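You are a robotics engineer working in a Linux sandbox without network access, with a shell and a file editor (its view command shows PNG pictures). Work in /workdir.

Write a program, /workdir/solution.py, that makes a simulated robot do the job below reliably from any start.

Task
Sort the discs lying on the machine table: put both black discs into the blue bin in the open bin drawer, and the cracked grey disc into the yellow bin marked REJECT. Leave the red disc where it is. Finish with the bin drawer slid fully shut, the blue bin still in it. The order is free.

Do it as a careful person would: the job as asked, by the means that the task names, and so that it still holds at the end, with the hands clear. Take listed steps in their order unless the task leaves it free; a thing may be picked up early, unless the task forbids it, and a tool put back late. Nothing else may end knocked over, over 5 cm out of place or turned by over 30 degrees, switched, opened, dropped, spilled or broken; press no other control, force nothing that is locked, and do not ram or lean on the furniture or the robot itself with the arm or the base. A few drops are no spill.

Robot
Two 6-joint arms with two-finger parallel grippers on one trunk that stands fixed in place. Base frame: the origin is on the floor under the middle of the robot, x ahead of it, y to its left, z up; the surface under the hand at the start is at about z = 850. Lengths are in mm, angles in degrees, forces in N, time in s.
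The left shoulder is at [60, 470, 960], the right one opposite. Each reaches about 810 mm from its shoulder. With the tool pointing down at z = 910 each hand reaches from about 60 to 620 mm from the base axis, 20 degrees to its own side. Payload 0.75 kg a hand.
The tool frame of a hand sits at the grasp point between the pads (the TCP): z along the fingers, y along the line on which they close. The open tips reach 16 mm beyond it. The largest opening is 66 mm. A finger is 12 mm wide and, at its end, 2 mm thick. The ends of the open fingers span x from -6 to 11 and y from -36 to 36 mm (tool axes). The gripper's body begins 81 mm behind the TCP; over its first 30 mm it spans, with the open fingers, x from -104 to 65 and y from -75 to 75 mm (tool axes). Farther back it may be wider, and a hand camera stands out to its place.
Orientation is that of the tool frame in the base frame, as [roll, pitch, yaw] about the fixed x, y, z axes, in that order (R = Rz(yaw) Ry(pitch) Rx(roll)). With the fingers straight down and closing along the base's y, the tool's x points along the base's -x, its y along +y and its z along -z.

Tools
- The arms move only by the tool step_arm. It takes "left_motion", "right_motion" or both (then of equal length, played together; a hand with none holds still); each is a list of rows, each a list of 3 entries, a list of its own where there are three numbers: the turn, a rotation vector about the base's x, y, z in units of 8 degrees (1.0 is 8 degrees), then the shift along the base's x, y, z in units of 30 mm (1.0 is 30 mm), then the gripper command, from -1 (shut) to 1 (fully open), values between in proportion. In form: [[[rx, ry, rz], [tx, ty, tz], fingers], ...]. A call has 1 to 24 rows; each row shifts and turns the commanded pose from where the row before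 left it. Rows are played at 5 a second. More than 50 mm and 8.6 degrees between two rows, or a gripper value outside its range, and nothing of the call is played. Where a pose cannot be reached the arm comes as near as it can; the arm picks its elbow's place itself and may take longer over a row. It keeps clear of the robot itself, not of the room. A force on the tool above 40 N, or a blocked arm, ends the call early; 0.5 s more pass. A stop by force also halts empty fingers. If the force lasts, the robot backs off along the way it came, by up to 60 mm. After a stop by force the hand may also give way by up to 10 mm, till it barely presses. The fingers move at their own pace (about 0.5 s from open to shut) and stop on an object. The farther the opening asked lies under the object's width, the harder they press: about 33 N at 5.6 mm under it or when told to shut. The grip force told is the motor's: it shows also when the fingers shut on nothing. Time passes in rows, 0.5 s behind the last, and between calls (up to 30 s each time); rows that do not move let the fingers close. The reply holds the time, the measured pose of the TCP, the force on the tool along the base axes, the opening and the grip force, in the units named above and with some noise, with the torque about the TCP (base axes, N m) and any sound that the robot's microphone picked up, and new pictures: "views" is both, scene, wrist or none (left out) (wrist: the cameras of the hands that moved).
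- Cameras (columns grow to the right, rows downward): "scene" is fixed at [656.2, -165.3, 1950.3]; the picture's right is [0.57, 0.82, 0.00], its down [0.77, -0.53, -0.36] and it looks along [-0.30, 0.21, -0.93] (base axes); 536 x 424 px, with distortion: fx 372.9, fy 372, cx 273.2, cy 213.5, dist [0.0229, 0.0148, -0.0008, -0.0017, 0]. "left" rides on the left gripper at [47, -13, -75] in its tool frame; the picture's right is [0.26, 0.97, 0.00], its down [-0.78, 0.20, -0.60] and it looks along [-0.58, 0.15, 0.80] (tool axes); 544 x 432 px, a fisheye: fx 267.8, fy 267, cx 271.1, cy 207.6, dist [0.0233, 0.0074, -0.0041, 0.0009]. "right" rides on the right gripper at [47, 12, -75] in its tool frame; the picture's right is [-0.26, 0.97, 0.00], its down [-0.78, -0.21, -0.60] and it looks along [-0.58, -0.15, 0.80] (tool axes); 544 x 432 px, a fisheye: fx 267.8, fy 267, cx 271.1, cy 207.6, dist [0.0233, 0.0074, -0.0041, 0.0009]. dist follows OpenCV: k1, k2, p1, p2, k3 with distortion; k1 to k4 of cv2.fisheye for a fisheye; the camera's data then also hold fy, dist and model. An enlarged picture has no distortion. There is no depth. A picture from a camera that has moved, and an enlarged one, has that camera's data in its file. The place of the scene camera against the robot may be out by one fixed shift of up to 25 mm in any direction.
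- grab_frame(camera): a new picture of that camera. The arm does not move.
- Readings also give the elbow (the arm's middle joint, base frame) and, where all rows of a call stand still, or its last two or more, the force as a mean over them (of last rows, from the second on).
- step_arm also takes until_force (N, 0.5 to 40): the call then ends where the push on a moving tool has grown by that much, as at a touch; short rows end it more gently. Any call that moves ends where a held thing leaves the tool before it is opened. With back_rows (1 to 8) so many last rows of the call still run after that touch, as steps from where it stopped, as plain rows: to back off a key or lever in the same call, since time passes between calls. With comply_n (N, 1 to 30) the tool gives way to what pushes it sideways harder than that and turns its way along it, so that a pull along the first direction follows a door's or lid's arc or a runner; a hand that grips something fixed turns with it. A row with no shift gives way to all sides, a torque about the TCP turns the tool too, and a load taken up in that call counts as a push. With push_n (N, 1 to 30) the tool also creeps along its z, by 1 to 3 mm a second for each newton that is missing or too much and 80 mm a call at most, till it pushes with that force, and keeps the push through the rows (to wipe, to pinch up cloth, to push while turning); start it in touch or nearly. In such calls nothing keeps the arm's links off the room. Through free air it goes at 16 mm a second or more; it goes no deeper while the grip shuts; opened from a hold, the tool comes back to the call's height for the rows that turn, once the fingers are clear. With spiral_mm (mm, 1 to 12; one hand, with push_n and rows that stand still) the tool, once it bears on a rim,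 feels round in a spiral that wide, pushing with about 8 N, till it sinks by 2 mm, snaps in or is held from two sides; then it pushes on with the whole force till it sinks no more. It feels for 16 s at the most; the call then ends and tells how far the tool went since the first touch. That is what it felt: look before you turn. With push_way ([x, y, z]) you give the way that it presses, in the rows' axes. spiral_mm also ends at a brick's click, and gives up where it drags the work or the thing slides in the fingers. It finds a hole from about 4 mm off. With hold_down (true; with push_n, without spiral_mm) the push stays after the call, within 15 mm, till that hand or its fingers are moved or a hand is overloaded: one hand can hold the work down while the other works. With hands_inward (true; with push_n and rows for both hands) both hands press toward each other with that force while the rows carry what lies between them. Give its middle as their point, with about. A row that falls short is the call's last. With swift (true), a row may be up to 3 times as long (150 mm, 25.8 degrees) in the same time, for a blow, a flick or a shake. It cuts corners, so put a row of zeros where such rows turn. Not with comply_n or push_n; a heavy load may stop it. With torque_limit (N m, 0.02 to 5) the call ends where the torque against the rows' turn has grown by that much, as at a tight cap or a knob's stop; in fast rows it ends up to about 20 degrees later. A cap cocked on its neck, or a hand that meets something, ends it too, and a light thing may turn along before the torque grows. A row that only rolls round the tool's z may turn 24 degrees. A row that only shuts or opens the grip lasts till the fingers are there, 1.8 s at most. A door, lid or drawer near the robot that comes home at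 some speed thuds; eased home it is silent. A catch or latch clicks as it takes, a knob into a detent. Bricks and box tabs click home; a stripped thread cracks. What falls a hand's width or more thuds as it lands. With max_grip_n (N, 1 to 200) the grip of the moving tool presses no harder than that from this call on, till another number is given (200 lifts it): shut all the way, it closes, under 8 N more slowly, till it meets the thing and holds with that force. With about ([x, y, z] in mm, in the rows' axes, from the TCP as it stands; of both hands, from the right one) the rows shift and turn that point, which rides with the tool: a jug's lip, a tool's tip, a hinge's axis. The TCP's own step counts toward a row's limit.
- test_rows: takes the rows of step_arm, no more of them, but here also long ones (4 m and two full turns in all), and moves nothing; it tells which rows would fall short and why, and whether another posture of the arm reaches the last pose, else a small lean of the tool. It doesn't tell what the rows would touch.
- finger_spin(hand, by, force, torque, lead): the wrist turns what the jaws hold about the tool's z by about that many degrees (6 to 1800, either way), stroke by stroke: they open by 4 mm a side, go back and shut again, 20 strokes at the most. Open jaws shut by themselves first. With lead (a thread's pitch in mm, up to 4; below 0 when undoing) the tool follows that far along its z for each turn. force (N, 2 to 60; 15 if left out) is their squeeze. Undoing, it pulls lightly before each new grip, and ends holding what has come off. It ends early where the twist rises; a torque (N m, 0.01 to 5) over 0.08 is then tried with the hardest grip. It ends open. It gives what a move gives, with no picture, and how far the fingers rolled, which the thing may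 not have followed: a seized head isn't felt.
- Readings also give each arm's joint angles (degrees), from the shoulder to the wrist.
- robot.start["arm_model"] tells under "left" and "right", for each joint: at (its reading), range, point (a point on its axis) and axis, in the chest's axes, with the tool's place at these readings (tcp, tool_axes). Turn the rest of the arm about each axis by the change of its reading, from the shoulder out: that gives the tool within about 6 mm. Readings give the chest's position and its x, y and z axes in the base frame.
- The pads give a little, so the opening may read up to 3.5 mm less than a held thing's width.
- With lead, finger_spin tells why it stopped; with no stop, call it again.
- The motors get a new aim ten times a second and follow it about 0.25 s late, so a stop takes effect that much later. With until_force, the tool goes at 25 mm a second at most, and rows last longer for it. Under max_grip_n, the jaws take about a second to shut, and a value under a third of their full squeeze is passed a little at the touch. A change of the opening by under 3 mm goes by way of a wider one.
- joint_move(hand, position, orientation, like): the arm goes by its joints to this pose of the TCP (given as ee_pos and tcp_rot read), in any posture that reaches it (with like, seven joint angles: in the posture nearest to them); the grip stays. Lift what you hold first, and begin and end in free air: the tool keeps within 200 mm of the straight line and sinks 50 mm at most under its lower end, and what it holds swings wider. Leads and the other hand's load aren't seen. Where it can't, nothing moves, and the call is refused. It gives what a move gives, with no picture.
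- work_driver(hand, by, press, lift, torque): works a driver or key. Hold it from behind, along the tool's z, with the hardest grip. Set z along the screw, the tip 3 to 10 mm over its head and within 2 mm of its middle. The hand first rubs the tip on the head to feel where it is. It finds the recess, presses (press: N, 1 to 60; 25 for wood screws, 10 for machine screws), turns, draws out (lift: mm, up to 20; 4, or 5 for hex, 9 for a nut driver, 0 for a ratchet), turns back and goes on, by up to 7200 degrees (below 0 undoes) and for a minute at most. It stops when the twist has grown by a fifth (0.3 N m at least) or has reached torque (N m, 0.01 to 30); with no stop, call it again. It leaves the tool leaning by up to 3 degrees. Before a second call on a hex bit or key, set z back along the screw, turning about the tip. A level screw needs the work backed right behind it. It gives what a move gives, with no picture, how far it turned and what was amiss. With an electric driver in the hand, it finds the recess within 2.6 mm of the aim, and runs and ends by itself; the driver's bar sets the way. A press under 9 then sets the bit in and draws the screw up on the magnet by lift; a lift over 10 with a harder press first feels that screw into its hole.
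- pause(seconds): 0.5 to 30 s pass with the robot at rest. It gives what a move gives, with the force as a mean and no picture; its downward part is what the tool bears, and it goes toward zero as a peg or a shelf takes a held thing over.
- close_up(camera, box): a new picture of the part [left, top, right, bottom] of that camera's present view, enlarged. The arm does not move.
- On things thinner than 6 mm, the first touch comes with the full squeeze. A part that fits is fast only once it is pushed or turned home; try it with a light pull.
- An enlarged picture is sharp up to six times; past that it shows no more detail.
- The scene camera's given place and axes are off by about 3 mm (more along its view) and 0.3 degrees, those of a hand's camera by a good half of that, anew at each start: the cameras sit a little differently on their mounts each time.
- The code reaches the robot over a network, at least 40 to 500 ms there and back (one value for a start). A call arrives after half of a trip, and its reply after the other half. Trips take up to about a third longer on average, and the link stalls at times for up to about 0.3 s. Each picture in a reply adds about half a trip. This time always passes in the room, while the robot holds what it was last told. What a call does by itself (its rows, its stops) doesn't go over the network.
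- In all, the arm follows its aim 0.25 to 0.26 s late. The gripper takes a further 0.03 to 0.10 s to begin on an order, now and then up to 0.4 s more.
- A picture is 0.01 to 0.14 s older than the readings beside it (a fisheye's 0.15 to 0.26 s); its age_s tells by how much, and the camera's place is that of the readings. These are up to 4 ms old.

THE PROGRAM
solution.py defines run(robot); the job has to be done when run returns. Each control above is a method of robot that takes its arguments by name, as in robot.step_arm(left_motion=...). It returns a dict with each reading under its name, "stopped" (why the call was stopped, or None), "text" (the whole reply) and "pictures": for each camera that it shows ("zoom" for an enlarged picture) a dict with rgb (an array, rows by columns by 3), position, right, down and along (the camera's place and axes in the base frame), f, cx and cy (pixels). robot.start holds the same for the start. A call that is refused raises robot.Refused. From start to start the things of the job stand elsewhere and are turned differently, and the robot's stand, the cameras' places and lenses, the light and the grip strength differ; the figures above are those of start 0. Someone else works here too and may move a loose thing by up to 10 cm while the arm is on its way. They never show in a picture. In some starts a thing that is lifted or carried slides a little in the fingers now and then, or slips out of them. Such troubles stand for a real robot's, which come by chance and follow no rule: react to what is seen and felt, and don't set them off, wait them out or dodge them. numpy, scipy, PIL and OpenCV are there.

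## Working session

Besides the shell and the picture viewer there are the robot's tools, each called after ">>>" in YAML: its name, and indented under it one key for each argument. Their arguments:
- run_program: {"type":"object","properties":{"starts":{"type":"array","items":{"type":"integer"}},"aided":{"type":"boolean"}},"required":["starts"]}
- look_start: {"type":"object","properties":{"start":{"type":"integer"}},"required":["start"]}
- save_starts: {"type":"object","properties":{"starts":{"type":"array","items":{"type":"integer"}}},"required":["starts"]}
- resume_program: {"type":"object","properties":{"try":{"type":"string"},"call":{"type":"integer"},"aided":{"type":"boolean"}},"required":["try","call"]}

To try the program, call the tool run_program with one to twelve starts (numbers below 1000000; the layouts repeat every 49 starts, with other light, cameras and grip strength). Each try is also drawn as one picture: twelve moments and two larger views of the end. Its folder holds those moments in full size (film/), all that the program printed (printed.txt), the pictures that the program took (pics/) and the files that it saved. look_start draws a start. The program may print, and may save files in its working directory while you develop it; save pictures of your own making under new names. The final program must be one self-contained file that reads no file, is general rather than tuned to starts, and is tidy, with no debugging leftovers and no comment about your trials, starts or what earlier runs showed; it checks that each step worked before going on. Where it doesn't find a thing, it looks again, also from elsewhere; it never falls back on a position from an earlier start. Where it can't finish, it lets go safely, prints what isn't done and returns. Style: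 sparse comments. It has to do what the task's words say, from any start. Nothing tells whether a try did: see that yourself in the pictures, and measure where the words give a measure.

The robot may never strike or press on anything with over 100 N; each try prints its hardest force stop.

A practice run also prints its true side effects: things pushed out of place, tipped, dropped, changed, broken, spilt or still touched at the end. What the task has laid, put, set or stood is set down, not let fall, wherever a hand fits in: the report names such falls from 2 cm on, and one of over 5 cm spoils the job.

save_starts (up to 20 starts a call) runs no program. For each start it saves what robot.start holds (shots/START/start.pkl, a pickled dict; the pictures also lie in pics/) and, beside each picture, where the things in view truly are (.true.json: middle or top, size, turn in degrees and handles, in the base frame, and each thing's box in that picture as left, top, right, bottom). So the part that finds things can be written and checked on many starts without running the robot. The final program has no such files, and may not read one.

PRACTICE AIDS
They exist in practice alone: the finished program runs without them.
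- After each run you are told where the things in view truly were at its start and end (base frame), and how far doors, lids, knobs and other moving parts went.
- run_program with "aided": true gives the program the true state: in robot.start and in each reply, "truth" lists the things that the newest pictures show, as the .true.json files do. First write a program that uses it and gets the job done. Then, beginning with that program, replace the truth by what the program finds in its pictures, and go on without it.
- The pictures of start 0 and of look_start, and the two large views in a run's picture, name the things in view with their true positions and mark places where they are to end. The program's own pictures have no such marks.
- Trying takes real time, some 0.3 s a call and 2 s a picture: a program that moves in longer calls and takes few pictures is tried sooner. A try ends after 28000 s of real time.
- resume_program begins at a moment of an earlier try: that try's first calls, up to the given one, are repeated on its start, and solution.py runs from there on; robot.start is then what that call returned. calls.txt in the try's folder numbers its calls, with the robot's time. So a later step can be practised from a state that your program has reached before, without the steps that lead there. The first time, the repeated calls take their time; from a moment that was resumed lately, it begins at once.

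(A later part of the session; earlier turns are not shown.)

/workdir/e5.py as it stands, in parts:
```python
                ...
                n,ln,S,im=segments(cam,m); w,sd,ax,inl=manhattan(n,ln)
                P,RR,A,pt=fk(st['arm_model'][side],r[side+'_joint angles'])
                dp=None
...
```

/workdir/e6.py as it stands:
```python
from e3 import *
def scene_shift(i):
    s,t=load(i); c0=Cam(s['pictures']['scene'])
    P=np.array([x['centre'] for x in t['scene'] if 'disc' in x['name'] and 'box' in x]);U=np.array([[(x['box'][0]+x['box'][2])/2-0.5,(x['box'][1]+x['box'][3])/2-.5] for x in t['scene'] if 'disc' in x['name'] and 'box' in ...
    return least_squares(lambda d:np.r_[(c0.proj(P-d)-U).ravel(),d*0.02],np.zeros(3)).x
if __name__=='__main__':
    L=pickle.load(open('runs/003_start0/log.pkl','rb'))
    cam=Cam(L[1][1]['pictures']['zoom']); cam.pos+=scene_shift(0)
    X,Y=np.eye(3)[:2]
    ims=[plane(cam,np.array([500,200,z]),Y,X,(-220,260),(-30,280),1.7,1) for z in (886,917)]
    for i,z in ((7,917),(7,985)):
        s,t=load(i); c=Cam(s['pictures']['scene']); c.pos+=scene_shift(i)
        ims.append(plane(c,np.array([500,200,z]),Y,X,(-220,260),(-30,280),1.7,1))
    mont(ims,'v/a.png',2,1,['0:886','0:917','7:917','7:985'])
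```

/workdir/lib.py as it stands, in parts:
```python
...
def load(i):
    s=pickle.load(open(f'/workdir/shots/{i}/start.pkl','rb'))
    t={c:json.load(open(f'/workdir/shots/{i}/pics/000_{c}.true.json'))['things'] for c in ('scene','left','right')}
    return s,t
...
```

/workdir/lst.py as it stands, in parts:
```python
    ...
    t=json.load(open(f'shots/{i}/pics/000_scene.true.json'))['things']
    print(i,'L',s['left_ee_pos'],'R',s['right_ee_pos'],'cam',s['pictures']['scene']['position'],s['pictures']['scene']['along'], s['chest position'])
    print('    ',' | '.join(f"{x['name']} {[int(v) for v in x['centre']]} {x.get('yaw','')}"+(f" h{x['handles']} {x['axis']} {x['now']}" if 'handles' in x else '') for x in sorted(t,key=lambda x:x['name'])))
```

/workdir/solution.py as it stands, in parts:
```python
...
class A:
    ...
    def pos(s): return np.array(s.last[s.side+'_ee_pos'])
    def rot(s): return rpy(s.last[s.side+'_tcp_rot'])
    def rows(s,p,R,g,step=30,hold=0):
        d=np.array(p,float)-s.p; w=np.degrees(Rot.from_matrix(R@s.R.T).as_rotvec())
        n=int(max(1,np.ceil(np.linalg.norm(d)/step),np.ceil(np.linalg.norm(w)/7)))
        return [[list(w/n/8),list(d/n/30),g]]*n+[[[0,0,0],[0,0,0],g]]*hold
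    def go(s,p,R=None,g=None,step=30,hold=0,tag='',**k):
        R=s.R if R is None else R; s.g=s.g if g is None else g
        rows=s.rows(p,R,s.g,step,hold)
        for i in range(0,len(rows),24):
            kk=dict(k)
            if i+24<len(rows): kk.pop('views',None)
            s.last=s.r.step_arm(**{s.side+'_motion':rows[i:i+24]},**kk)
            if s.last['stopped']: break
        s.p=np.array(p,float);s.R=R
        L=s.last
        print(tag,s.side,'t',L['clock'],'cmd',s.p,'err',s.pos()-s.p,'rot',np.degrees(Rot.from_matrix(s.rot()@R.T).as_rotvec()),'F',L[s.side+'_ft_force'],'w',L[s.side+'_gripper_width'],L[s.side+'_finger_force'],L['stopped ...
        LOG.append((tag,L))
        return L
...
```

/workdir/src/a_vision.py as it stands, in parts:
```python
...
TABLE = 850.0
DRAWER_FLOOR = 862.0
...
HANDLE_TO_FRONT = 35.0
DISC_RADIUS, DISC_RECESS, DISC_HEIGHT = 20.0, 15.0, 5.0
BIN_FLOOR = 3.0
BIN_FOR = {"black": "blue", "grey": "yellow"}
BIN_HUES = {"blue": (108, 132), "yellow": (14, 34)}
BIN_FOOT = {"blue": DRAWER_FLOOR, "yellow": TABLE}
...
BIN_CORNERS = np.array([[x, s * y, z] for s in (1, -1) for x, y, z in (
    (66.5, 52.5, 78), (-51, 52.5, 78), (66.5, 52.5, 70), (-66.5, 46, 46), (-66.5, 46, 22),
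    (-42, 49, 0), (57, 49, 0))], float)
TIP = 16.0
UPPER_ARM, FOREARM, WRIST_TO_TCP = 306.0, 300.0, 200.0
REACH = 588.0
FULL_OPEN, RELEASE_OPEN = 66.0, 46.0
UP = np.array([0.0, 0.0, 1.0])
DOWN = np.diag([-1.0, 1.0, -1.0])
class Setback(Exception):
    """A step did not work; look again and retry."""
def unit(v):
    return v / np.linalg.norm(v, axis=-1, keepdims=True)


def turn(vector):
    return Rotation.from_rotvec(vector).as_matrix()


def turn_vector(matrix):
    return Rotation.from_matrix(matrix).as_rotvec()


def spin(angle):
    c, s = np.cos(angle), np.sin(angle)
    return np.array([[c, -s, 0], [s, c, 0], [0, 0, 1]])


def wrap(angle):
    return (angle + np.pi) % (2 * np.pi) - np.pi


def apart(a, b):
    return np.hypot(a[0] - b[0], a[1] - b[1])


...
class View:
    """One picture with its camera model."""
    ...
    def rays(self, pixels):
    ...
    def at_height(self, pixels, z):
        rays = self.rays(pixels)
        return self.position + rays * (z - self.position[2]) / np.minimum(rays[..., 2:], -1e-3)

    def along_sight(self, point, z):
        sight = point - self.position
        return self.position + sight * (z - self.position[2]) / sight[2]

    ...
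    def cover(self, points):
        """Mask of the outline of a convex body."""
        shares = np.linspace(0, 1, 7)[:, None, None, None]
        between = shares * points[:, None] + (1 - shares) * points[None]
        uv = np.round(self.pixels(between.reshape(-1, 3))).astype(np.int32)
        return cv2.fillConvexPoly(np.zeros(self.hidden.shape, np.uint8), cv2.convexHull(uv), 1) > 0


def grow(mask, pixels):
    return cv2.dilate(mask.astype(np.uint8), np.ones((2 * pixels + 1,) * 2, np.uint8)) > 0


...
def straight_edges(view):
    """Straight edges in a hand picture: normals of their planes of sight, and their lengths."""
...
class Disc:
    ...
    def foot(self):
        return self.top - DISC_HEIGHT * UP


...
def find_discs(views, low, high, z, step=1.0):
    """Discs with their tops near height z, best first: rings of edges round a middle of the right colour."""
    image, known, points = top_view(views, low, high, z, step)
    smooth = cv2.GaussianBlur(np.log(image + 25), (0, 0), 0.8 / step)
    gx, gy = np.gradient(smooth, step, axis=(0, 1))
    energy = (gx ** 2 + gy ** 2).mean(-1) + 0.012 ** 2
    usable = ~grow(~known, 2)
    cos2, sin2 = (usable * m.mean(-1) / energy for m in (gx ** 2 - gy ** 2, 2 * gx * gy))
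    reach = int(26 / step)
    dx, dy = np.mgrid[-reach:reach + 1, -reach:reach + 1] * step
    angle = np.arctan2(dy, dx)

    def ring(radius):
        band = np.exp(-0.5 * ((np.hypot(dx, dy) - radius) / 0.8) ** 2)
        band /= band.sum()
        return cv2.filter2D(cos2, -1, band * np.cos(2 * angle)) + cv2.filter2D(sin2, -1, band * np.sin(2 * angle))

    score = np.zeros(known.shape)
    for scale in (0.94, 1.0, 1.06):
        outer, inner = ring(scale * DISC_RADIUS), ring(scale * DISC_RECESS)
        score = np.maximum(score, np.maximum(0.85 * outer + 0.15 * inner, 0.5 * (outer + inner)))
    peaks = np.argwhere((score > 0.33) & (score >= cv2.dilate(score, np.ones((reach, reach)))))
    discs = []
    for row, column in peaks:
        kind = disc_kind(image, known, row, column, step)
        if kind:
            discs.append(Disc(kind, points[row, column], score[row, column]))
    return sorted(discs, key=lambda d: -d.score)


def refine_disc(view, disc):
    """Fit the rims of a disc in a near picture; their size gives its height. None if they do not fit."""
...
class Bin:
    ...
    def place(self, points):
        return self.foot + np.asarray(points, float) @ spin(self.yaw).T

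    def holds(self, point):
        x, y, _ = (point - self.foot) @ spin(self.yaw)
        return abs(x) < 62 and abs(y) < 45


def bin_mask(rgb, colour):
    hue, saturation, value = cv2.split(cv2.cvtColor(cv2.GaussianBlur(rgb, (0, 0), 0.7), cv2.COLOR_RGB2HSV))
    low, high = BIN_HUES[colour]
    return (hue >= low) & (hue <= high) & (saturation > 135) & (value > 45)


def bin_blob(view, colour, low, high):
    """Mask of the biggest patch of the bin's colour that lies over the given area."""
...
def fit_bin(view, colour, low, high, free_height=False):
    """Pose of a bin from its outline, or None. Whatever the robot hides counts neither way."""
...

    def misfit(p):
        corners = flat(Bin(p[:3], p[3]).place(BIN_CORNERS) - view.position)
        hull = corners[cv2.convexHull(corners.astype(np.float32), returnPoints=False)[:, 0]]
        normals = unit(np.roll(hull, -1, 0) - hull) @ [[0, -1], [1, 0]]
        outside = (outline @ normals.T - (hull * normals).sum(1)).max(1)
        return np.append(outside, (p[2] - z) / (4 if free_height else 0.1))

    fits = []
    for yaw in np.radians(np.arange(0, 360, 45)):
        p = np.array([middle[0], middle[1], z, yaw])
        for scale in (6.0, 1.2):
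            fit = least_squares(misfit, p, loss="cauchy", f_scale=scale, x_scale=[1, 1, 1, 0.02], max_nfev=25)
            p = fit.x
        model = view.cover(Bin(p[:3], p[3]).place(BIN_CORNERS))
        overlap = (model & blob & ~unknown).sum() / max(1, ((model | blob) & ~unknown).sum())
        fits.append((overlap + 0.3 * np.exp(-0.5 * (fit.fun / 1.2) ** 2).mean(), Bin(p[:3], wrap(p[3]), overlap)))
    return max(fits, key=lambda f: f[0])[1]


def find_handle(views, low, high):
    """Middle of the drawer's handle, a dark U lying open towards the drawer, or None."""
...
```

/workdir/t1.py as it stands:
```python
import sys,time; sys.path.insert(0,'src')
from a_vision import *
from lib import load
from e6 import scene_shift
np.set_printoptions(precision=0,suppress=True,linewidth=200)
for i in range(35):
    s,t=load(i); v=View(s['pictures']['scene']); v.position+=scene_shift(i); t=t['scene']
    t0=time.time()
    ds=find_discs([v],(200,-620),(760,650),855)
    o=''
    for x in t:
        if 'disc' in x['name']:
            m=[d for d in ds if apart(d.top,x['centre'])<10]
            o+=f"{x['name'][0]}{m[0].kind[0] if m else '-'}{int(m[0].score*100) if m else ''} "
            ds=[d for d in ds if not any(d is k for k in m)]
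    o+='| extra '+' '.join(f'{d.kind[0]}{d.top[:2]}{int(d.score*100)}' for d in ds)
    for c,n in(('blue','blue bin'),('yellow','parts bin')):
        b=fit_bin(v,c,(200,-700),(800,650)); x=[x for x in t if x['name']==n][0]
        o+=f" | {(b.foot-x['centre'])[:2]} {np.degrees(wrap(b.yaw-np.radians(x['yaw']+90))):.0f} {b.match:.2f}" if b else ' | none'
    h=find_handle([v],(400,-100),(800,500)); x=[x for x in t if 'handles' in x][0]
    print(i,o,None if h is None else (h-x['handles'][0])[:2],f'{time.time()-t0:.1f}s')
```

View /workdir/v/a.png

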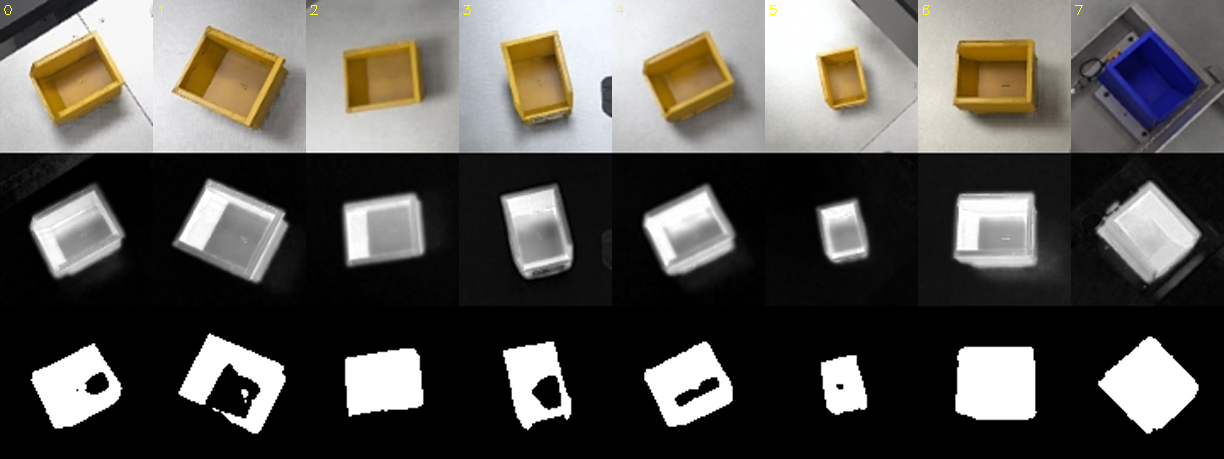

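```bash
cd /workdir; python3 - <<'E'
s=open('src/a_vision.py').read()
s=s.replace('''BIN_HUES = {"blue": (108, 132), "yellow": (14, 34)}''','''BIN_HSV = {"blue": ((108, 135, 45), (132, 255, 255)), "yellow": ((12, 100, 45), (36, 255, 255))}''')
s=s.replace('''    hue, saturation, value = cv2.split(cv2.cvtColor(cv2.GaussianBlur(rgb, (0, 0), 0.7), cv2.COLOR_RGB2HSV))
    low, high = BIN_HUES[colour]
    return (hue >= low) & (hue <= high) & (saturation > 135) & (value > 45)
''','''    return cv2.inRange(cv2.cvtColor(cv2.GaussianBlur(rgb, (0, 0), 0.7), cv2.COLOR_RGB2HSV), *BIN_HSV[colour]) > 0
''')
s=s.replace('''    def misfit(p):
''','''    def misfit(p, scale):
''')
s=s.replace('''        return np.append(outside, (p[2] - z) / (4 if free_height else 0.1))
''','''        softened = np.sign(outside) * scale * np.sqrt(np.log1p((outside / scale) ** 2))
        return np.append(softened, (p[2] - z) / (2 if free_height else 0.05))
''')
s=s.replace('''least_squares(misfit, p, loss="cauchy", f_scale=scale, x_scale=[1, 1, 1, 0.02], max_nfev=25)''','''least_squares(misfit, p, args=(scale,), method="lm", x_scale=[1, 1, 1, 0.02], ftol=1e-3, max_nfev=80)''')
s=s.replace('''np.exp(-0.5 * (fit.fun / 1.2) ** 2).mean()''','''np.exp(-fit.fun ** 2).mean()''')
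s=s.replace('''        between = shares * points[:, None] + (1 - shares) * points[None]
''','''        between = shares * points[:, None] + (1 - shares) * points[None]
''')
s=s.replace('''(score > 0.33)''','''(score > 0.42)''')
open('src/a_vision.py','w').write(s)
E
cat > src/b_arm.py <<'E'


# ---------------------------------------------------------------- hand shape and obstacles

# Cuts through one finger: height above its end, span along the tool's x, inner and outer face.
FINGER = np.array([[0, -5, 5, 0, 2], [50, -25, 15, 3, 25], [62, -31, 22, 4, 27], [75, -35, 22, 5, 28],
                   [92, -29, 15, 5, 28]], float)


def finger_cut(height, width, side):
    x0, x1, y0, y1 = (np.interp(height, FINGER[:, 0], FINGER[:, k]) for k in range(1, 5))
    return np.array([[x, side * (width / 2 + y), -height] for x in (x0, (x0 + x1) / 2, x1) for y in (y0, y1)])


def hand_points(width):
    """Points on the hand, in tool axes from midway between the finger ends."""
    def block(x0, x1, y, near, far):
        return np.array(list(itertools.product(
            np.linspace(x0, x1, 4), np.linspace(-y, y, int(y / 5) + 1), (-near, -far))))

    fingers = [finger_cut(h, width, side) for h in range(0, 92, 7) for side in (1, -1)]
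    return np.concatenate(fingers + [block(-41, 23, 76, 92, 122), block(38, 60, 22, 86, 108),
                                     block(-110, -55, 30, 101, 145)])


@dataclass
class Box:
    origin: np.ndarray
    yaw: float
    low: tuple
    high: tuple

    def distance(self, points):
        q = (points - self.origin) @ spin(self.yaw)
        gap = np.maximum(np.subtract(self.low, q), q - self.high)
        return np.linalg.norm(np.maximum(gap, 0), axis=-1) + np.minimum(gap.max(-1), 0)


def bin_walls(bin_):
    spans = [((58, -52.5, 0), (66.5, 52.5, 78)), ((-66.5, -46, 0), (-61, 46, 46)),
             ((-61, -46, 0), (-52, 46, 22)), ((-52, -46, 0), (-42, 46, 11))]
    for y0, y1 in ((42.5, 52.5), (-52.5, -42.5)):
        spans += [((-53, y0, 0), (66.5, y1, 78)), ((-64, y0, 0), (-53, y1, 62))]
    return [Box(bin_.foot, bin_.yaw, *span) for span in spans]


def drawer_parts(handle):
    spans = [((-5, -65, 31), (5, 65, 41)), ((0, -65, 31), (35, -55, 41)), ((0, 55, 31), (35, 65, 41)),
             ((35, -213, 0), (40, 213, 67)), ((232, -213, 0), (238, 215, 137)),
             ((35, -213, 0), (235, -197, 67)), ((35, 197, 0), (235, 213, 67)),
             ((70, -185, 0), (94, 185, 34)), ((45, -115, 0), (94, 100, 40)),
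             ((108, -74, 0), (232, -52, 26)), ((108, 52, 0), (232, 74, 26))]
    return [Box(np.array([handle[0], handle[1], TABLE]), 0.0, *span) for span in spans]


def clearance(points, boxes):
    """Least distance to the boxes for each set of points (last axes: point, coordinate)."""
    least = np.full(points.shape[:-2], 200.0)
    middle = points.reshape(-1, 3).mean(0)
    spread = np.linalg.norm(points - middle, axis=-1).max()
    for box in boxes:
        if box.distance(middle) < spread + 60:
            least = np.minimum(least, box.distance(points).min(-1))
    return least


def leaning(yaw, lean=0.0, towards=0.0):
    """A hand turned by yaw whose fingers point lean away from straight down, in a compass direction."""
    return turn(lean * np.array([np.sin(towards), -np.cos(towards), 0])) @ spin(yaw) @ DOWN


# ---------------------------------------------------------------- arms

class Arm:
    """One arm, addressed by the point between its finger ends and its true orientation."""

    def __init__(self, robot, side):
        self.robot, self.side = robot, side
        self.outward = 1 if side == "left" else -1
        shoulder = robot.start["arm_model"][side]["point"][1]
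        self.shoulder = np.add(robot.start["chest position"], shoulder)
        self.offsets = np.zeros(5)
        self.edges = []
        self.grip = 1.0
        self.holding = False
        self.read(robot.start)
        self.aim, self.aim_turn = self.tcp, self.read_turn

    def read(self, reply):
        self.tcp = np.array(reply[self.side + "_ee_pos"], float)
        self.read_turn = Rotation.from_euler("xyz", reply[self.side + "_tcp_rot"], degrees=True).as_matrix()
        self.width = reply[self.side + "_gripper_width"]

    @property
    def rotation(self):
        return self.skew(self.tcp, self.read_turn) @ self.read_turn

    @property
    def tip(self):
        return self.tcp + TIP * self.rotation[:, 2]

    @property
    def lag(self):
        return self.aim - self.tcp

    def bearing(self, point):
        return np.arctan2(point[1] - self.shoulder[1], point[0] - self.shoulder[0])

    def wrist(self, tip, rotation):
        return tip - (TIP + WRIST_TO_TCP) * rotation[:, 2] - self.shoulder

    def stretch(self, tip, rotation):
        return np.linalg.norm(self.wrist(tip, rotation))

    def within_reach(self, tip, rotation):
        """The tip, drawn in level towards the shoulder as far as the arm's length requires."""
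        wrist = self.wrist(tip, rotation)
        radius = np.hypot(*wrist[:2])
        excess = max(0, radius - np.sqrt(max(REACH ** 2 - wrist[2] ** 2, 1)))
        return tip - excess / radius * wrist * [1, 1, 0]

    def twist(self, tip, rotation):
        """The turn about the fingers, counted from the arm's plane, and the lean that is left."""
        local = spin(-self.bearing(tip)) @ rotation @ DOWN
        angle = np.arctan2(local[1, 0] - local[0, 1], local[0, 0] + local[1, 1])
        return angle, turn_vector(local @ spin(-angle))

    def joint_axes(self, tcp, rotation):
        wrist = self.wrist(tcp + TIP * rotation[:, 2], rotation)
        length = np.linalg.norm(wrist)
        bend = np.arccos(min(1, (FOREARM ** 2 + length ** 2 - UPPER_ARM ** 2) / (2 * FOREARM * length)))
        level = unit(np.cross(UP, wrist))
        forearm = turn(bend * level) @ wrist / length
        return np.array([UP, level, forearm, unit(np.cross(forearm, rotation[:, 2])), rotation[:, 2]])

    def skew(self, tcp, rotation):
        """How the joints' offsets turn the hand away from its reading in this posture."""
        return turn(self.offsets @ self.joint_axes(tcp, rotation))

    def calibrate(self, search=False):
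        """Fit the joints' offsets so that the edges seen so far run along the room's axes."""
        normals = np.concatenate([n for n, _, _ in self.edges])
        lengths = np.concatenate([length for _, length, _ in self.edges])
        axes = np.concatenate([np.broadcast_to(a, (len(n), 5, 3)) for n, _, a in self.edges])
        noise = np.radians(0.35 + 0.06 / lengths)
        prior = np.radians([1.0, 1.0, 4.0, 4.0, 4.0])
        if search:
            slopes = np.cross(axes, normals[:, None])
            trials = np.radians([(0, 0) + t for t in itertools.product(range(-10, 11), repeat=3)])
            self.offsets = max(trials, key=lambda t: lengths @ np.exp(
                -0.5 * (np.abs(normals + t @ slopes).min(1) / (noise + 0.005)) ** 2))
        for _ in range(8):
            turned = Rotation.from_rotvec(self.offsets @ axes).apply(normals)
            nearest = np.eye(3)[np.abs(turned).argmin(1)]
            error = (turned * nearest).sum(1)
            slope = np.einsum("njk,nk->nj", axes, np.cross(turned, nearest))
            weighted = slope.T / noise ** 2 / (1 + (error / (1.2 * noise)) ** 2) ** 2
            self.offsets = self.offsets - np.linalg.solve(
                weighted @ slope + np.diag(prior ** -2), weighted @ error + self.offsets / prior ** 2)

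    def look(self, reply=None):
        """A picture from the hand, with the hand masked out and the camera's place corrected."""
        if reply is None:
            self.play([self.row()] * 2)
            reply = self.robot.grab_frame(camera=self.side)
        if self.side + "_ee_pos" in reply:
            self.read(reply)
        view = View(reply["pictures"][self.side])
        tip = self.tcp + TIP * self.read_turn[:, 2]
        parts = [np.concatenate([finger_cut(h, self.width, side) for h in pair])
                 for side in (1, -1) for pair in zip(FINGER[:-1, 0], FINGER[1:, 0])]
        if self.holding:
            parts.append(np.array([spin(a) @ [23, 0, z] for a in np.arange(0, 6.2, 0.5) for z in (3, -8)]))
        for part in parts:
            view.hidden |= view.cover(tip + part @ self.read_turn.T)
        pixels = np.stack(np.meshgrid(*map(np.arange, view.size)), -1)
        view.hidden |= view.rays(pixels) @ self.read_turn[:, 2] < 0.09
        view.hidden |= np.linalg.norm(pixels - view.centre, axis=-1) > 285
        view.hidden = grow(view.hidden, 5)
        self.edges.append(straight_edges(view) + (self.joint_axes(self.tcp, self.read_turn),))
        self.calibrate(search=len(self.edges) <= 3)
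        skew = self.skew(self.tcp, self.read_turn)
        view.axes = skew @ view.axes
        view.position = self.tcp + skew @ (view.position - self.tcp)
        return view

    def row(self, rotate=(0, 0, 0), shift=(0, 0, 0)):
        return [(np.degrees(rotate) / 8).tolist(), (np.array(shift) / 30).tolist(), float(self.grip)]

    def play(self, rows, **options):
        """Play rows and follow the commanded pose; False if the arm was stopped on the way."""
        for first in range(0, len(rows), 24):
            batch = rows[first:first + 24]
            reply = self.robot.step_arm(**{self.side + "_motion": batch}, **options)
            self.read(reply)
            for rotate, shift, _ in batch:
                self.aim = self.aim + 30 * np.array(shift)
                self.aim_turn = turn(np.radians(rotate) * 8) @ self.aim_turn
            if reply["stopped"] or np.linalg.norm(self.lag) > 60:
                self.aim, self.aim_turn = self.tcp, self.read_turn
            if self.holding and self.width < 30:
                self.holding = False
                raise Setback("the disc slipped out of the fingers")
            if reply["stopped"]:
                return False
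        return True

    def path(self, start, start_turn, end, end_turn, step):
        """Poses on a way round the shoulder that never winds the wrist through its end stop."""
        def polar(point, rotation):
            angle, lean = self.twist(point, rotation)
            return np.array([self.bearing(point), apart(point, self.shoulder), point[2], angle, *lean])

        a, b = polar(start, start_turn), polar(end, end_turn)
        d = b - a
        length = np.linalg.norm([d[0] * max(a[1], b[1]), d[1], d[2]])
        turning = max(abs(d[0] + d[3]), abs(d[0])) + np.linalg.norm(d[4:])
        count = int(np.ceil(max(length / step, np.degrees(turning) / 7, 1)))
        return [(spin(q[0]) @ [q[1], 0, q[2]] + self.shoulder * [1, 1, 0],
                 spin(q[0]) @ turn(q[4:]) @ spin(q[3]) @ DOWN)
                for q in (a + d * k / count for k in range(1, count + 1))]

    def move(self, tip, rotation, step=30.0, trim=False, **options):
        """Go to a pose; with trim, allow for the amount by which the arm now trails its command."""
        aim = tip - TIP * rotation[:, 2]
        aim_turn = self.skew(aim, rotation).T @ rotation
        if trim:
            aim = aim + self.lag
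            aim_turn = self.aim_turn @ self.read_turn.T @ aim_turn
        poses = [(self.aim, self.aim_turn)] + self.path(self.aim, self.aim_turn, aim, aim_turn, step)
        return self.play([self.row(turn_vector(b[1] @ a[1].T), b[0] - a[0])
                          for a, b in zip(poses, poses[1:])], **options)

    def go(self, tip, rotation, **options):
        """A move through free air."""
        if not self.move(tip, rotation, **options):
            raise Setback("the %s arm was stopped on its way" % self.side)

    def nudge(self, shift, rows=1):
        return self.play([self.row(shift=np.array(shift) / rows)] * rows)

    def set_fingers(self, width):
        self.holding = False
        self.grip = 2 * width / FULL_OPEN - 1
        self.play([self.row()] * 2)
E
cat > src/c_job.py <<'E'


# ---------------------------------------------------------------- the job

WORK_LOW, WORK_HIGH = np.array([170.0, -660.0]), np.array([800.0, 680.0])
TRAVEL_Z = 985.0


class Job:
    def __init__(self, robot):
        self.robot = robot
        self.left, self.right = Arm(robot, "left"), Arm(robot, "right")
        self.arms = (self.left, self.right)
        self.scene_shift = np.zeros(3)
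        self.scene = None
        self.bins = {}
        self.handle = None
        self.discs = []
        self.to_sort = {"black": 2, "grey": 1}
        self.failures = []
        self.drawer_shut = False

    # ---- looking

    def scene_view(self, reply):
        view = View(next(iter(reply["pictures"].values())))
        view.position = view.position + self.scene_shift
        return view

    def close_up(self, low, high, heights):
        """An enlarged scene picture of a block of the room, or the whole picture if it is out of view."""
        corners = self.scene.pixels(list(itertools.product((low[0], high[0]), (low[1], high[1]), heights)))
        first = np.clip(corners.min(0), 0, self.scene.size - 1)
        last = np.clip(corners.max(0), 0, self.scene.size - 1)
        if (last - first).min() < 25:
            return self.scene
        return self.scene_view(self.robot.close_up(camera="scene", box=[int(v) for v in (*first, *last)]))

    def see_bin(self, colour):
        """Place a bin from the scene camera; False if it is not clearly seen."""
        blob = bin_blob(self.scene, colour, WORK_LOW, WORK_HIGH + 200)
        if blob is None:
            return False
        middle = self.scene.at_height(np.argwhere(blob).mean(0)[::-1], TABLE + 50)
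        view = self.close_up(middle - 115, middle + 115, (TABLE, TABLE + 90))
        found = fit_bin(view, colour, middle[:2] - 80, middle[:2] + 80)
        if found is None or found.match < 0.75:
            return False
        self.bins[colour] = found
        return True

    def in_drawer(self, point):
        x, y = point[:2] - self.handle[:2]
        return HANDLE_TO_FRONT < x < 235 and abs(y) < 205

    def settle(self, disc, view):
        """Put a disc on whatever it lies on; None if that is its own bin or outside the work area."""
        for colour, bin_ in self.bins.items():
            top = view.along_sight(disc.top, bin_.foot[2] + BIN_FLOOR + DISC_HEIGHT)
            if bin_.holds(top):
                return None if colour == BIN_FOR.get(disc.kind) else Disc(disc.kind, top, disc.score)
        top = view.along_sight(disc.top, DRAWER_FLOOR + DISC_HEIGHT)
        if self.in_drawer(top):
            return Disc(disc.kind, top, disc.score)
        return disc if disc.top[0] < self.handle[0] + 150 else None

    def loose_discs(self, views, low=WORK_LOW, high=WORK_HIGH):
        found = (self.settle(d, views[0]) for d in find_discs(views, low, high, TABLE + DISC_HEIGHT))
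        return [d for d in found if d is not None and d.score > 0.55]

    def survey(self):
        """With both arms out of the way, find the drawer, the bins and the loose discs."""
        for arm in self.arms:
            self.park(arm)
        self.scene = self.scene_view(self.robot.grab_frame(camera="scene"))
        cuts = np.linspace(-560, 560, 4)
        views = [self.close_up((220, y0 - 25), (660, y1 + 25), (TABLE,)) for y0, y1 in zip(cuts, cuts[1:])]
        views.append(self.scene)
        handle = find_handle(views, (350, -300), (850, 600))
        if handle is not None:
            self.handle = handle
        for colour in BIN_HSV:
            self.see_bin(colour)
        if self.handle is None or len(self.bins) < 2:
            self.search()
        self.discs = self.loose_discs(views)

    def lookouts(self):
        """Hand pictures that together cover the table."""
        for arm in self.arms:
            for x, y in ((300, 480), (420, 330), (380, 150), (280, 20)):
                self.travel(arm, np.array([x, arm.outward * y, 1040.0]), leaning(0.0, 0.15, -0.5 * arm.outward))
                yield arm.look()
            self.park(arm)

    def search(self):
        """Look with the hands for whatever the scene camera does not show."""
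        for view in self.lookouts():
            if self.handle is None:
                self.handle = find_handle([view], view.position - 300, view.position + 300)
            for colour in BIN_HSV:
                found = fit_bin(view, colour, WORK_LOW, WORK_HIGH)
                if found and found.match > (self.bins[colour].match if colour in self.bins else 0.8):
                    self.bins[colour] = found
            if self.handle is not None:
                self.discs += [d for d in self.loose_discs([view], view.position - 260, view.position + 260)
                               if all(apart(d.top, e.top) > 30 for e in self.discs)]
        if self.handle is None or len(self.bins) < 2:
            raise Setback("the drawer or a bin was not found")

    def calibrate(self):
        """Learn each hand's lean, and the scene camera's shift from things that the hands see too."""
        seen = []
        for arm in self.arms:
            arm.look(self.robot.start)
            for x, y, yaw in ((330, 230, -0.3), (400, 330, 0.3)):
                self.travel(arm, np.array([x, arm.outward * y, 1070.0]), leaning(arm.outward * yaw, 0.15, 0.0))
                seen.append(arm.look())
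            self.park(arm)
        self.survey()
        pairs = []
        for view in seen:
            for disc in self.loose_discs([view], view.position - 280, view.position + 280):
                pairs += [(d.top, disc.top) for d in self.discs if d.kind == disc.kind and apart(d.top, disc.top) < 45]
            for colour, bin_ in self.bins.items():
                found = fit_bin(view, colour, bin_.foot[:2] - 80, bin_.foot[:2] + 80)
                if found and found.match > 0.85 and apart(found.foot, bin_.foot) < 45:
                    pairs.append((bin_.foot, found.foot))
        if not pairs:
            return
        far, near = np.array(pairs).transpose(1, 0, 2)
        slant = (far - self.scene.position)[:, :2] / (self.scene.position[2] - TABLE)
        self.scene_shift = least_squares(
            lambda s: np.append((far - near)[:, :2] + s[:2] + s[2] * slant, s[2] / 4),
            np.append(np.median(near - far, 0)[:2], 0), loss="soft_l1", f_scale=4).x

    # ---- moving about

    def obstacles(self):
        boxes = [] if self.handle is None else drawer_parts(self.handle)
        for bin_ in self.bins.values():
            boxes += bin_walls(bin_)
        return boxes

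    def rise(self, arm, z):
        """Draw the hand back along its fingers up to height z."""
        tip, rotation = arm.tip, arm.rotation
        if tip[2] < z - 12:
            arm.go(arm.within_reach(tip + rotation[:, 2] * (z - tip[2]) / min(rotation[2, 2], -0.8), rotation),
                   rotation, step=20)

    def travel(self, arm, tip, rotation):
        """Go up, across above everything on the table, and down along the fingers."""
        self.rise(arm, TRAVEL_Z)
        above = tip + rotation[:, 2] * max(0, TRAVEL_Z - tip[2]) / min(rotation[2, 2], -0.8)
        arm.go(arm.within_reach(above, rotation), rotation)
        if tip[2] < TRAVEL_Z:
            arm.go(arm.within_reach(tip, rotation), rotation, step=20)

    def park(self, arm):
        bearing = arm.outward * np.radians(60)
        tip = arm.shoulder + spin(bearing) @ [250, 0, 130]
        if np.linalg.norm(arm.tip - tip) > 40:
            self.travel(arm, tip, leaning(bearing))

    # ---- picking

    def plan_grasp(self, arm, foot, others):
        """The roomiest way to set the finger ends level on either side of a disc: (cost, rotation, opening)."""
        boxes = self.obstacles() + [Box(d.foot, yaw, (-19, -8, 0), (19, 8, DISC_HEIGHT))
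                                    for d in others for yaw in np.radians([0, 45, 90, 135])]
        bearing = arm.bearing(foot)
        options = []
        for twist, lean in itertools.product(np.radians(range(-150, 151, 15)), np.radians([0, 7, 14, 20, -10, 30, 40])):
            yaw = bearing + twist
            rotation = leaning(yaw, lean, yaw)
            if max(arm.stretch(foot + h * UP, rotation) for h in (0, 30)) < REACH:
                awkward = np.degrees(0.3 * abs(lean) + 0.8 * max(0, abs(lean) - 0.36) + 0.02 * abs(wrap(yaw - bearing / 2)))
                options.append((awkward, rotation))
        if not options or apart(foot, arm.shoulder) < 170:
            return None
        rotations = np.array([rotation for _, rotation in options])
        plans = []
        for opening, price in ((64.0, 0.0), (52.0, 4.0)):
            room = clearance(foot + hand_points(opening) @ rotations.transpose(0, 2, 1), boxes)
            plans += [(awkward + price + 2 * max(0, 16 - gap), rotation, opening)
                      for (awkward, rotation), gap in zip(options, room) if gap > 1]
        return min(plans, key=lambda plan: plan[0], default=None)

    def spot_disc(self, arm, disc, radius):
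        view = arm.look()
        found = [d for d in find_discs([view], disc.top - radius - 30, disc.top + radius + 30, disc.top[2])
                 if d.kind == disc.kind and apart(d.top, disc.top) < radius]
        for candidate in sorted(found, key=lambda d: apart(d.top, disc.top)):
            refined = refine_disc(view, candidate)
            if refined and abs(refined.top[2] - disc.top[2]) < 15:
                return refined
        raise Setback("the %s disc is no longer where it was" % disc.kind)

    def press_down(self, arm):
        """Lower the hand in small steps until it stops following."""
        for _ in range(7):
            z = arm.tcp[2]
            if not arm.nudge([0, 0, -2.5]) or z - arm.tcp[2] < 0.9:
                return
        raise Setback("the hand did not meet the surface")

    def pick(self, arm, disc, rotation, opening):
        # A leaning finger meets the table with one corner; that corner should be beside the disc's middle.
        lean = rotation[2, 0]
        ends = 5 * abs(lean) * UP + np.clip(12 * lean, -2.5, 2.5) * rotation[:, 0]
        arm.grip = 2 * opening / FULL_OPEN - 1
        self.travel(arm, disc.foot + ends - 95 * rotation[:, 2], rotation)
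        self.check_yellow_bin()
        disc = self.spot_disc(arm, disc, 25)
        arm.go(disc.foot + ends - 50 * rotation[:, 2], rotation, step=15, trim=True)
        for _ in range(3):
            arm.go(disc.foot + ends - 24 * rotation[:, 2], rotation, step=10, trim=True)
            disc = self.spot_disc(arm, disc, 20)
            arm.go(disc.foot + ends - 10 * rotation[:, 2], rotation, step=5, trim=True)
            arm.move(disc.foot + ends - 1.0 * UP, rotation, step=3, trim=True)
            self.press_down(arm)
            disc = self.spot_disc(arm, disc, 20)
            miss = (arm.tip - disc.foot - ends) @ rotation
            print("touch miss", miss.round(1), "tilt", np.degrees(turn_vector(rotation.T @ arm.rotation)).round(1), "foot", disc.foot.round(1), "lag", arm.lag.round(1))  # DEV
            if abs(miss[0]) < 4 and abs(miss[1]) < opening / 2 - DISC_RADIUS and miss[2] > -3.5:
                break
            arm.go(disc.foot + ends - 60 * rotation[:, 2], rotation, step=15)
        else:
            raise Setback("the fingers did not come down beside the disc")
        arm.set_fingers(0)
        print("closed", arm.width)  # DEV
        if not 34 < arm.width < 43:
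            raise Setback("the fingers did not close on the disc")
        arm.holding = True
        arm.nudge(-30 * rotation[:, 2], rows=4)

    def check_yellow_bin(self):
        """Notice if the yellow bin has been moved since it was last placed."""
        self.scene = self.scene_view(self.robot.grab_frame(camera="scene"))
        blob = bin_blob(self.scene, "yellow", WORK_LOW, WORK_HIGH)
        expected = grow(self.scene.cover(self.bins["yellow"].place(BIN_CORNERS)), 4)
        if blob is not None and (blob & ~expected).sum() > 0.08 * expected.sum():
            raise Setback("the yellow bin has been moved")

    # ---- placing

    def plan_set_down(self, arm, bin_, pile):
        """The lowest roomy pose for letting go in a bin: (cost, tip, rotation), or None."""
        boxes = bin_walls(bin_) + [box for box in self.obstacles() if not bin_.holds(box.origin)]
        points = hand_points(RELEASE_OPEN)
        bearing = arm.bearing(bin_.foot)
        spots = np.array(list(itertools.product(range(-15, 26, 5), (-7, 0, 7), (0, 5, 10, 16, 26, 38))), float)
        plans = []
        for half_turn, lean, side in itertools.product((0, 1), range(0, 36, 5), (-25, 0, 25)):
            if lean == 0 and side != 0:
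                continue
            rotation = leaning(bin_.yaw + np.pi * (half_turn + 0.5), np.radians(lean), bearing + np.radians(side))
            twist = abs(arm.twist(bin_.foot, rotation)[0])
            tips = bin_.place(spots) + (BIN_FLOOR + pile + 1 + 22 * np.sin(np.radians(lean))) * UP
            near = np.array([max(arm.stretch(t - d * rotation[:, 2], rotation) for d in (0, 60)) < REACH for t in tips])
            if twist > np.radians(150) or not near.any():
                continue
            room = clearance(tips[near][:, None] + points @ rotation.T, boxes)
            cost = 0.15 * lean + twist + 0.6 * spots[near, 2] + 2 * np.maximum(0, 7 - room) - 0.2 * room
            cost[room < 1] = np.inf
            plans.append((cost.min(), tips[near][cost.argmin()], rotation))
        return min((plan for plan in plans if np.isfinite(plan[0])), key=lambda plan: plan[0], default=None)

    def spot_bin(self, arm, colour):
        """Place a bin from the hand above it, or else from the scene camera."""
        known = self.bins[colour]
        found = fit_bin(arm.look(), colour, known.foot[:2] - 170, known.foot[:2] + 170, free_height=True)
        print("bin", colour, found, "was", known)  # DEV
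        if found and found.match > 0.8 and abs(found.foot[2] - BIN_FOOT[colour]) < 14:
            self.bins[colour] = found
            return True
        return False

    def put_in_bin(self, arm, kind):
        colour = BIN_FOR[kind]
        pile = DISC_HEIGHT if kind == "black" and self.to_sort[kind] < 2 else 0.0
        for _ in range(5):
            plan = self.plan_set_down(arm, self.bins[colour], pile)
            if plan is None:
                return False
            _, tip, rotation = plan
            hover = tip - 130 * rotation[:, 2]
            self.travel(arm, hover, rotation)
            if not self.spot_bin(arm, colour):
                self.scene = self.scene_view(self.robot.grab_frame(camera="scene"))
                self.see_bin(colour)
                continue
            plan = self.plan_set_down(arm, self.bins[colour], pile)
            if plan is None:
                return False
            print("set down", plan[0], (plan[1] - self.bins[colour].foot) @ spin(self.bins[colour].yaw), plan[2][:, 2], plan[2][:, 0])  # DEV
            if apart(plan[1], tip) > 35 or np.linalg.norm(turn_vector(plan[2] @ rotation.T)) > 0.4:
                continue
            _, tip, rotation = plan
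            if self.lower_into(arm, tip, rotation):
                arm.set_fingers(RELEASE_OPEN)
                self.to_sort[kind] -= 1
                arm.move(tip - 50 * rotation[:, 2], rotation, step=8)
                self.rise(arm, TRAVEL_Z)
                arm.look()  # DEV
                return True
        return False

    def lower_into(self, arm, tip, rotation):
        """Go down along the fingers in stages; True if the hand gets close enough to let go."""
        for height in (100, 75, 52, 34, 20, 9, 0):
            goal = arm.within_reach(tip - height * rotation[:, 2], rotation)
            free = arm.move(goal, rotation, step=10 if height > 50 else 5, trim=True)
            print("  lower", height, ((arm.tip - goal) @ rotation).round(1), np.degrees(turn_vector(rotation.T @ arm.rotation)).round(1), arm.lag.round(1))  # DEV
            if not free or (height < 75 and (goal - arm.tip) @ rotation[:, 2] > 6):
                break
        return arm.tip[2] - tip[2] < 14 and apart(arm.tip, tip) < 15

    def free_spot(self, arm, others):
        """A clear place on the table for a disc, within easy reach of the other arm too."""
        spots = np.array([[x, y, TABLE] for x in self.handle[0] - np.arange(70, 215, 15) for y in range(-150, 151, 15)])
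        boxes = self.obstacles() + [Box(d.foot, 0.0, (-20, -20, 0), (20, 20, 5)) for d in others]
        room = clearance(spots[:, None] + 30 * UP * np.array([[0], [1]]), boxes)
        cost = [max(apart(s, a.shoulder) for a in self.arms) + 4 * max(0, 85 - r) for s, r in zip(spots, room)]
        for spot in spots[np.argsort(cost)[:30]]:
            plan = self.plan_grasp(arm, spot, others)
            if plan:
                return spot, plan[1]
        raise Setback("there is no free place on the table")

    def put_on_table(self, arm, others):
        spot, rotation = self.free_spot(arm, others)
        self.travel(arm, spot - 60 * rotation[:, 2], rotation)
        for height in (30, 16, 6):
            arm.move(spot + height * UP, rotation, step=6, trim=True)
        self.press_down(arm)
        arm.set_fingers(56)
        self.rise(arm, TRAVEL_Z)

    def deliver(self, disc):
        """Take one disc to its bin, or to where the arm that reaches that bin can take it over."""
        others = [d for d in self.discs if d is not disc]
        bin_ = self.bins[BIN_FOR[disc.kind]]
        doubt = sum(apart(disc.top, place) < 25 for place in self.failures)
        choices = []
        for arm in self.arms:
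            grasp = self.plan_grasp(arm, disc.foot, others)
            if grasp:
                set_down = self.plan_set_down(arm, bin_, 0.0) if apart(bin_.foot, arm.shoulder) < 760 else None
                choices.append((grasp[0] + (set_down[0] if set_down else 30), arm, grasp, set_down is not None))
        print(disc, [(round(c[0], 1), c[1].side, round(c[2][0], 1), c[2][1][:, 2].round(2), c[2][2], c[3]) for c in choices])  # DEV
        if not choices:
            raise Setback("no hand can get at the %s disc" % disc.kind)
        _, arm, (_, rotation, opening), direct = min(choices, key=lambda choice: choice[0])
        self.pick(arm, disc, rotation, opening)
        if not (direct and self.put_in_bin(arm, disc.kind)):
            self.put_on_table(arm, others)

    def recover(self):
        """Set down whatever is still held and bring the hands up, open."""
        for arm in self.arms:
            try:
                if arm.holding:
                    self.put_on_table(arm, self.discs)
                if arm.tip[2] < TABLE + 45 and arm.width < 44:
                    arm.set_fingers(RELEASE_OPEN + 4)
                self.rise(arm, TRAVEL_Z)
            except Setback as setback:
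                print("while backing off: %s" % setback)

    def sort_discs(self):
        for _ in range(14):
            try:
                self.survey()
                wanted = [d for d in self.discs if d.kind in BIN_FOR]
                if not wanted and any(self.to_sort.values()):
                    self.search()
                    wanted = [d for d in self.discs if d.kind in BIN_FOR]
                if not wanted:
                    return
                self.deliver(wanted[0])
            except Setback as setback:
                print("retrying: %s" % setback)
                self.recover()

    # ---- the drawer

    def shut_drawer(self):
        """Push on the drawer's front, beside its handle, until it is hard against its stop."""
        arm = self.left
        front = self.handle + [HANDLE_TO_FRONT, 115, 0]
        bearing = arm.bearing(front)
        rotation = leaning(bearing, np.radians(50), bearing)
        arm.grip = -1.0
        self.travel(arm, front - [60, 0, -25], rotation)
        arm.go(front - [35, 0, 0], rotation, step=10, trim=True)
        depth = -35.0
        while depth < 220:
            step = 30.0 if depth < 130 else 6.0
            before = arm.tip[0]
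            free = arm.move(np.array([before + step, front[1], front[2]]), rotation, step=step / 3, trim=True)
            depth = arm.tip[0] - front[0]
            print("  push", (arm.tip - front).round(1), arm.lag.round(1), free)  # DEV
            if not free or arm.tip[0] - before < 0.3 * step:
                break
        arm.move(arm.tip - [40, 0, -10], rotation, step=10)
        self.rise(arm, TRAVEL_Z)


def run(robot):
    job = Job(robot)
    job.calibrate()
    print("shift", job.scene_shift, [np.degrees(a.offsets).round(1) for a in job.arms])  # DEV
    job.sort_discs()
    job.shut_drawer()
    job.survey()
    print(job.handle, job.to_sort)  # DEV
E
cat > src/dev.py <<'E'


import pickle as _pk, builtins as _b, time as _t, traceback as _tb
_run = run
_lines = []
def print(*a):
    _lines.append(f"[{len(_log)}] " + " ".join(str(x) for x in a))
    if a and isinstance(a[0], str) and not a[0].startswith(("  ", "touch", "bin ", "set down", "closed", "shift")): _b.print(f"[{len(_log)}]", *a)
_log = []
class _Rec:
    def __init__(s, r): s.r = r; s.start = r.start; s.Refused = r.Refused
    def __getattr__(s, n):
        def f(**k):
            rep = getattr(s.r, n)(**k)
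            keep = dict(rep)
            _log.append((n, k, keep))
            if rep.get("stopped"): print("STOP", rep["stopped"])
            return rep
        return f
def run(robot):
    np.set_printoptions(precision=2, suppress=True, linewidth=200)
    _log.clear(); _lines.clear()
    try: _run(_Rec(robot))
    except Exception: print("CRASH " + _tb.format_exc()); raise
    finally:
        def pack(r):
            r = dict(r); r["pictures"] = {c: {**p, "rgb": cv2.imencode(".png", p["rgb"])[1]} for c, p in (r.get("pictures") or {}).items()}
            return r
        _pk.dump((pack(robot.start), [(n, k, pack(r)) for n, k, r in _log]), open("log.pkl", "wb"))
        open("dev.txt", "w").write("\n".join(_lines) + "\n")
E
cat > build.sh <<'E'
cd /workdir
cat src/a_vision.py src/b_arm.py src/c_job.py > sol_dev.py
if [ "$1" = final ]; then grep -v '# DEV$' sol_dev.py > solution.py; else cat sol_dev.py src/dev.py > solution.py; fi
python3 -c "import ast;ast.parse(open('solution.py').read())"
E
bash build.sh; python3 t1.py | sed 's/| extra[^|]*//' | awk 'NR%3==1'; cat > t3.py <<'E'
import time,pickle
from sol_dev import *
np.set_printoptions(precision=2,suppress=True,linewidth=200)
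class R: start=pickle.load(open('shots/0/start.pkl','rb'))
j=Job(R())
t=time.time(); j.left.look(R.start); print(np.degrees(j.left.offsets),time.time()-t)
for h,b,yaw in (((500,200),(663,337),0),((500,150),(663,287),0),((550,250),(713,387),0),((550,150),(713,287),0),((550,250),(704,378),np.pi),((550,150),(704,278),np.pi)):
    j.handle=np.array([*h,886.]); j.bins={'blue':Bin(np.array([*b,862.]),yaw)}
    t=time.time(); p=j.plan_set_down(j.left,j.bins['blue'],0)
    print(b,yaw,p and (round(p[0],1),p[1]-j.bins['blue'].foot,p[2][:,2],p[2][:,0],clearance(p[1]+hand_points(46)@p[2].T,j.obstacles())),round(time.time()-t,1))
E
python3 t3.py
```

```text
0 bb89 bb89 gg74 rr89 | [ 1. -1.] -1 0.96 | [3. 4.] -180 0.89 [1. 0.] 3.7s
3 bb87 bb87 gg73 rr88 | [ 2. -0.] -1 0.96 | [-0.  0.] 0 0.92 [1. 0.] 2.9s
6 bb89 bb93 gg87 rr87 | [-4. -2.] 1 0.88 | [0. 3.] -1 0.96 [ 1. -1.] 3.1s
9 bb87 bb87 gg81 rr89 | [-2. -3.] -2 0.92 | [ 1. -1.] -0 0.97 [ 0. -2.] 2.8s
12 bb93 bb96 gg75 rr95 | [2. 0.] -1 0.97 | [ 1. -0.] 1 0.92 [1. 0.] 2.9s
15 bb90 bb90 gg81 rr94 | [ 1. -1.] -0 0.94 | [1. 1.] -0 0.97 [ 1. -1.] 2.8s
18 bb91 bb93 gg84 rr94 | [ 0. -1.] -1 0.93 | [-2. -4.] 170 0.60 [ 1. -1.] 2.9s
21 bb89 bb89 gg72 rr88 | [2. 1.] -1 0.97 | [2. 1.] 0 0.97 [1. 1.] 2.7s
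24 bb93 bb92 gg79 rr95 | [-0. -0.] -0 0.91 | [0. 4.] 1 0.93 [1. 0.] 2.8s
27 bb90 bb73 gg84 rr89 | [0. 1.] -1 0.97 | [1. 1.] -1 0.96 [1. 1.] 2.7s
30 bb93 bb96 gg69 rr96 | [-1. -1.] -0 0.96 | [-3.  4.] -3 0.91 [ 0. -1.] 2.8s
33 bb91 bb90 gg74 rr93 | [ 0. -0.] 2 0.94 | [3. 3.] 0 0.98 [1. 0.] 2.7s
[ 0.19 -0.11 -3.8  -1.84 -3.04] 0.616628885269165
(663, 337) 0 (np.float64(2.2), array([10.  ,  7.  ,  9.69]), array([ 0.25, -0.06, -0.97]), array([ 0.01,  1.  , -0.06]), np.float64(7.083876937611194)) 3.2
(663, 287) 0 (np.float64(2.8), array([15.  ,  7.  , 11.52]), array([ 0.34,  0.05, -0.94]), array([-0.01,  1.  ,  0.05]), np.float64(7.435931571818094)) 2.8
(713, 387) 0 (np.float64(10.3), array([20.,  7., 25.]), array([ 0.5 , -0.06, -0.87]), array([ 0.02,  1.  , -0.06]), np.float64(8.167950355182484)) 1.7
(713, 287) 0 (np.float64(14.7), array([20.  ,  0.  , 32.62]), array([ 0.55, -0.15, -0.82]), array([ 0.05,  0.99, -0.15]), np.float64(7.031801444532107)) 0.9
(704, 378) 3.141592653589793 (np.float64(34.7), array([15., -7., 53.]), array([ 0.42, -0.27, -0.87]), array([ 0.06,  0.96, -0.27]), np.float64(3.6627040725667945)) 2.5
(704, 278) 3.141592653589793 None 1.5
```

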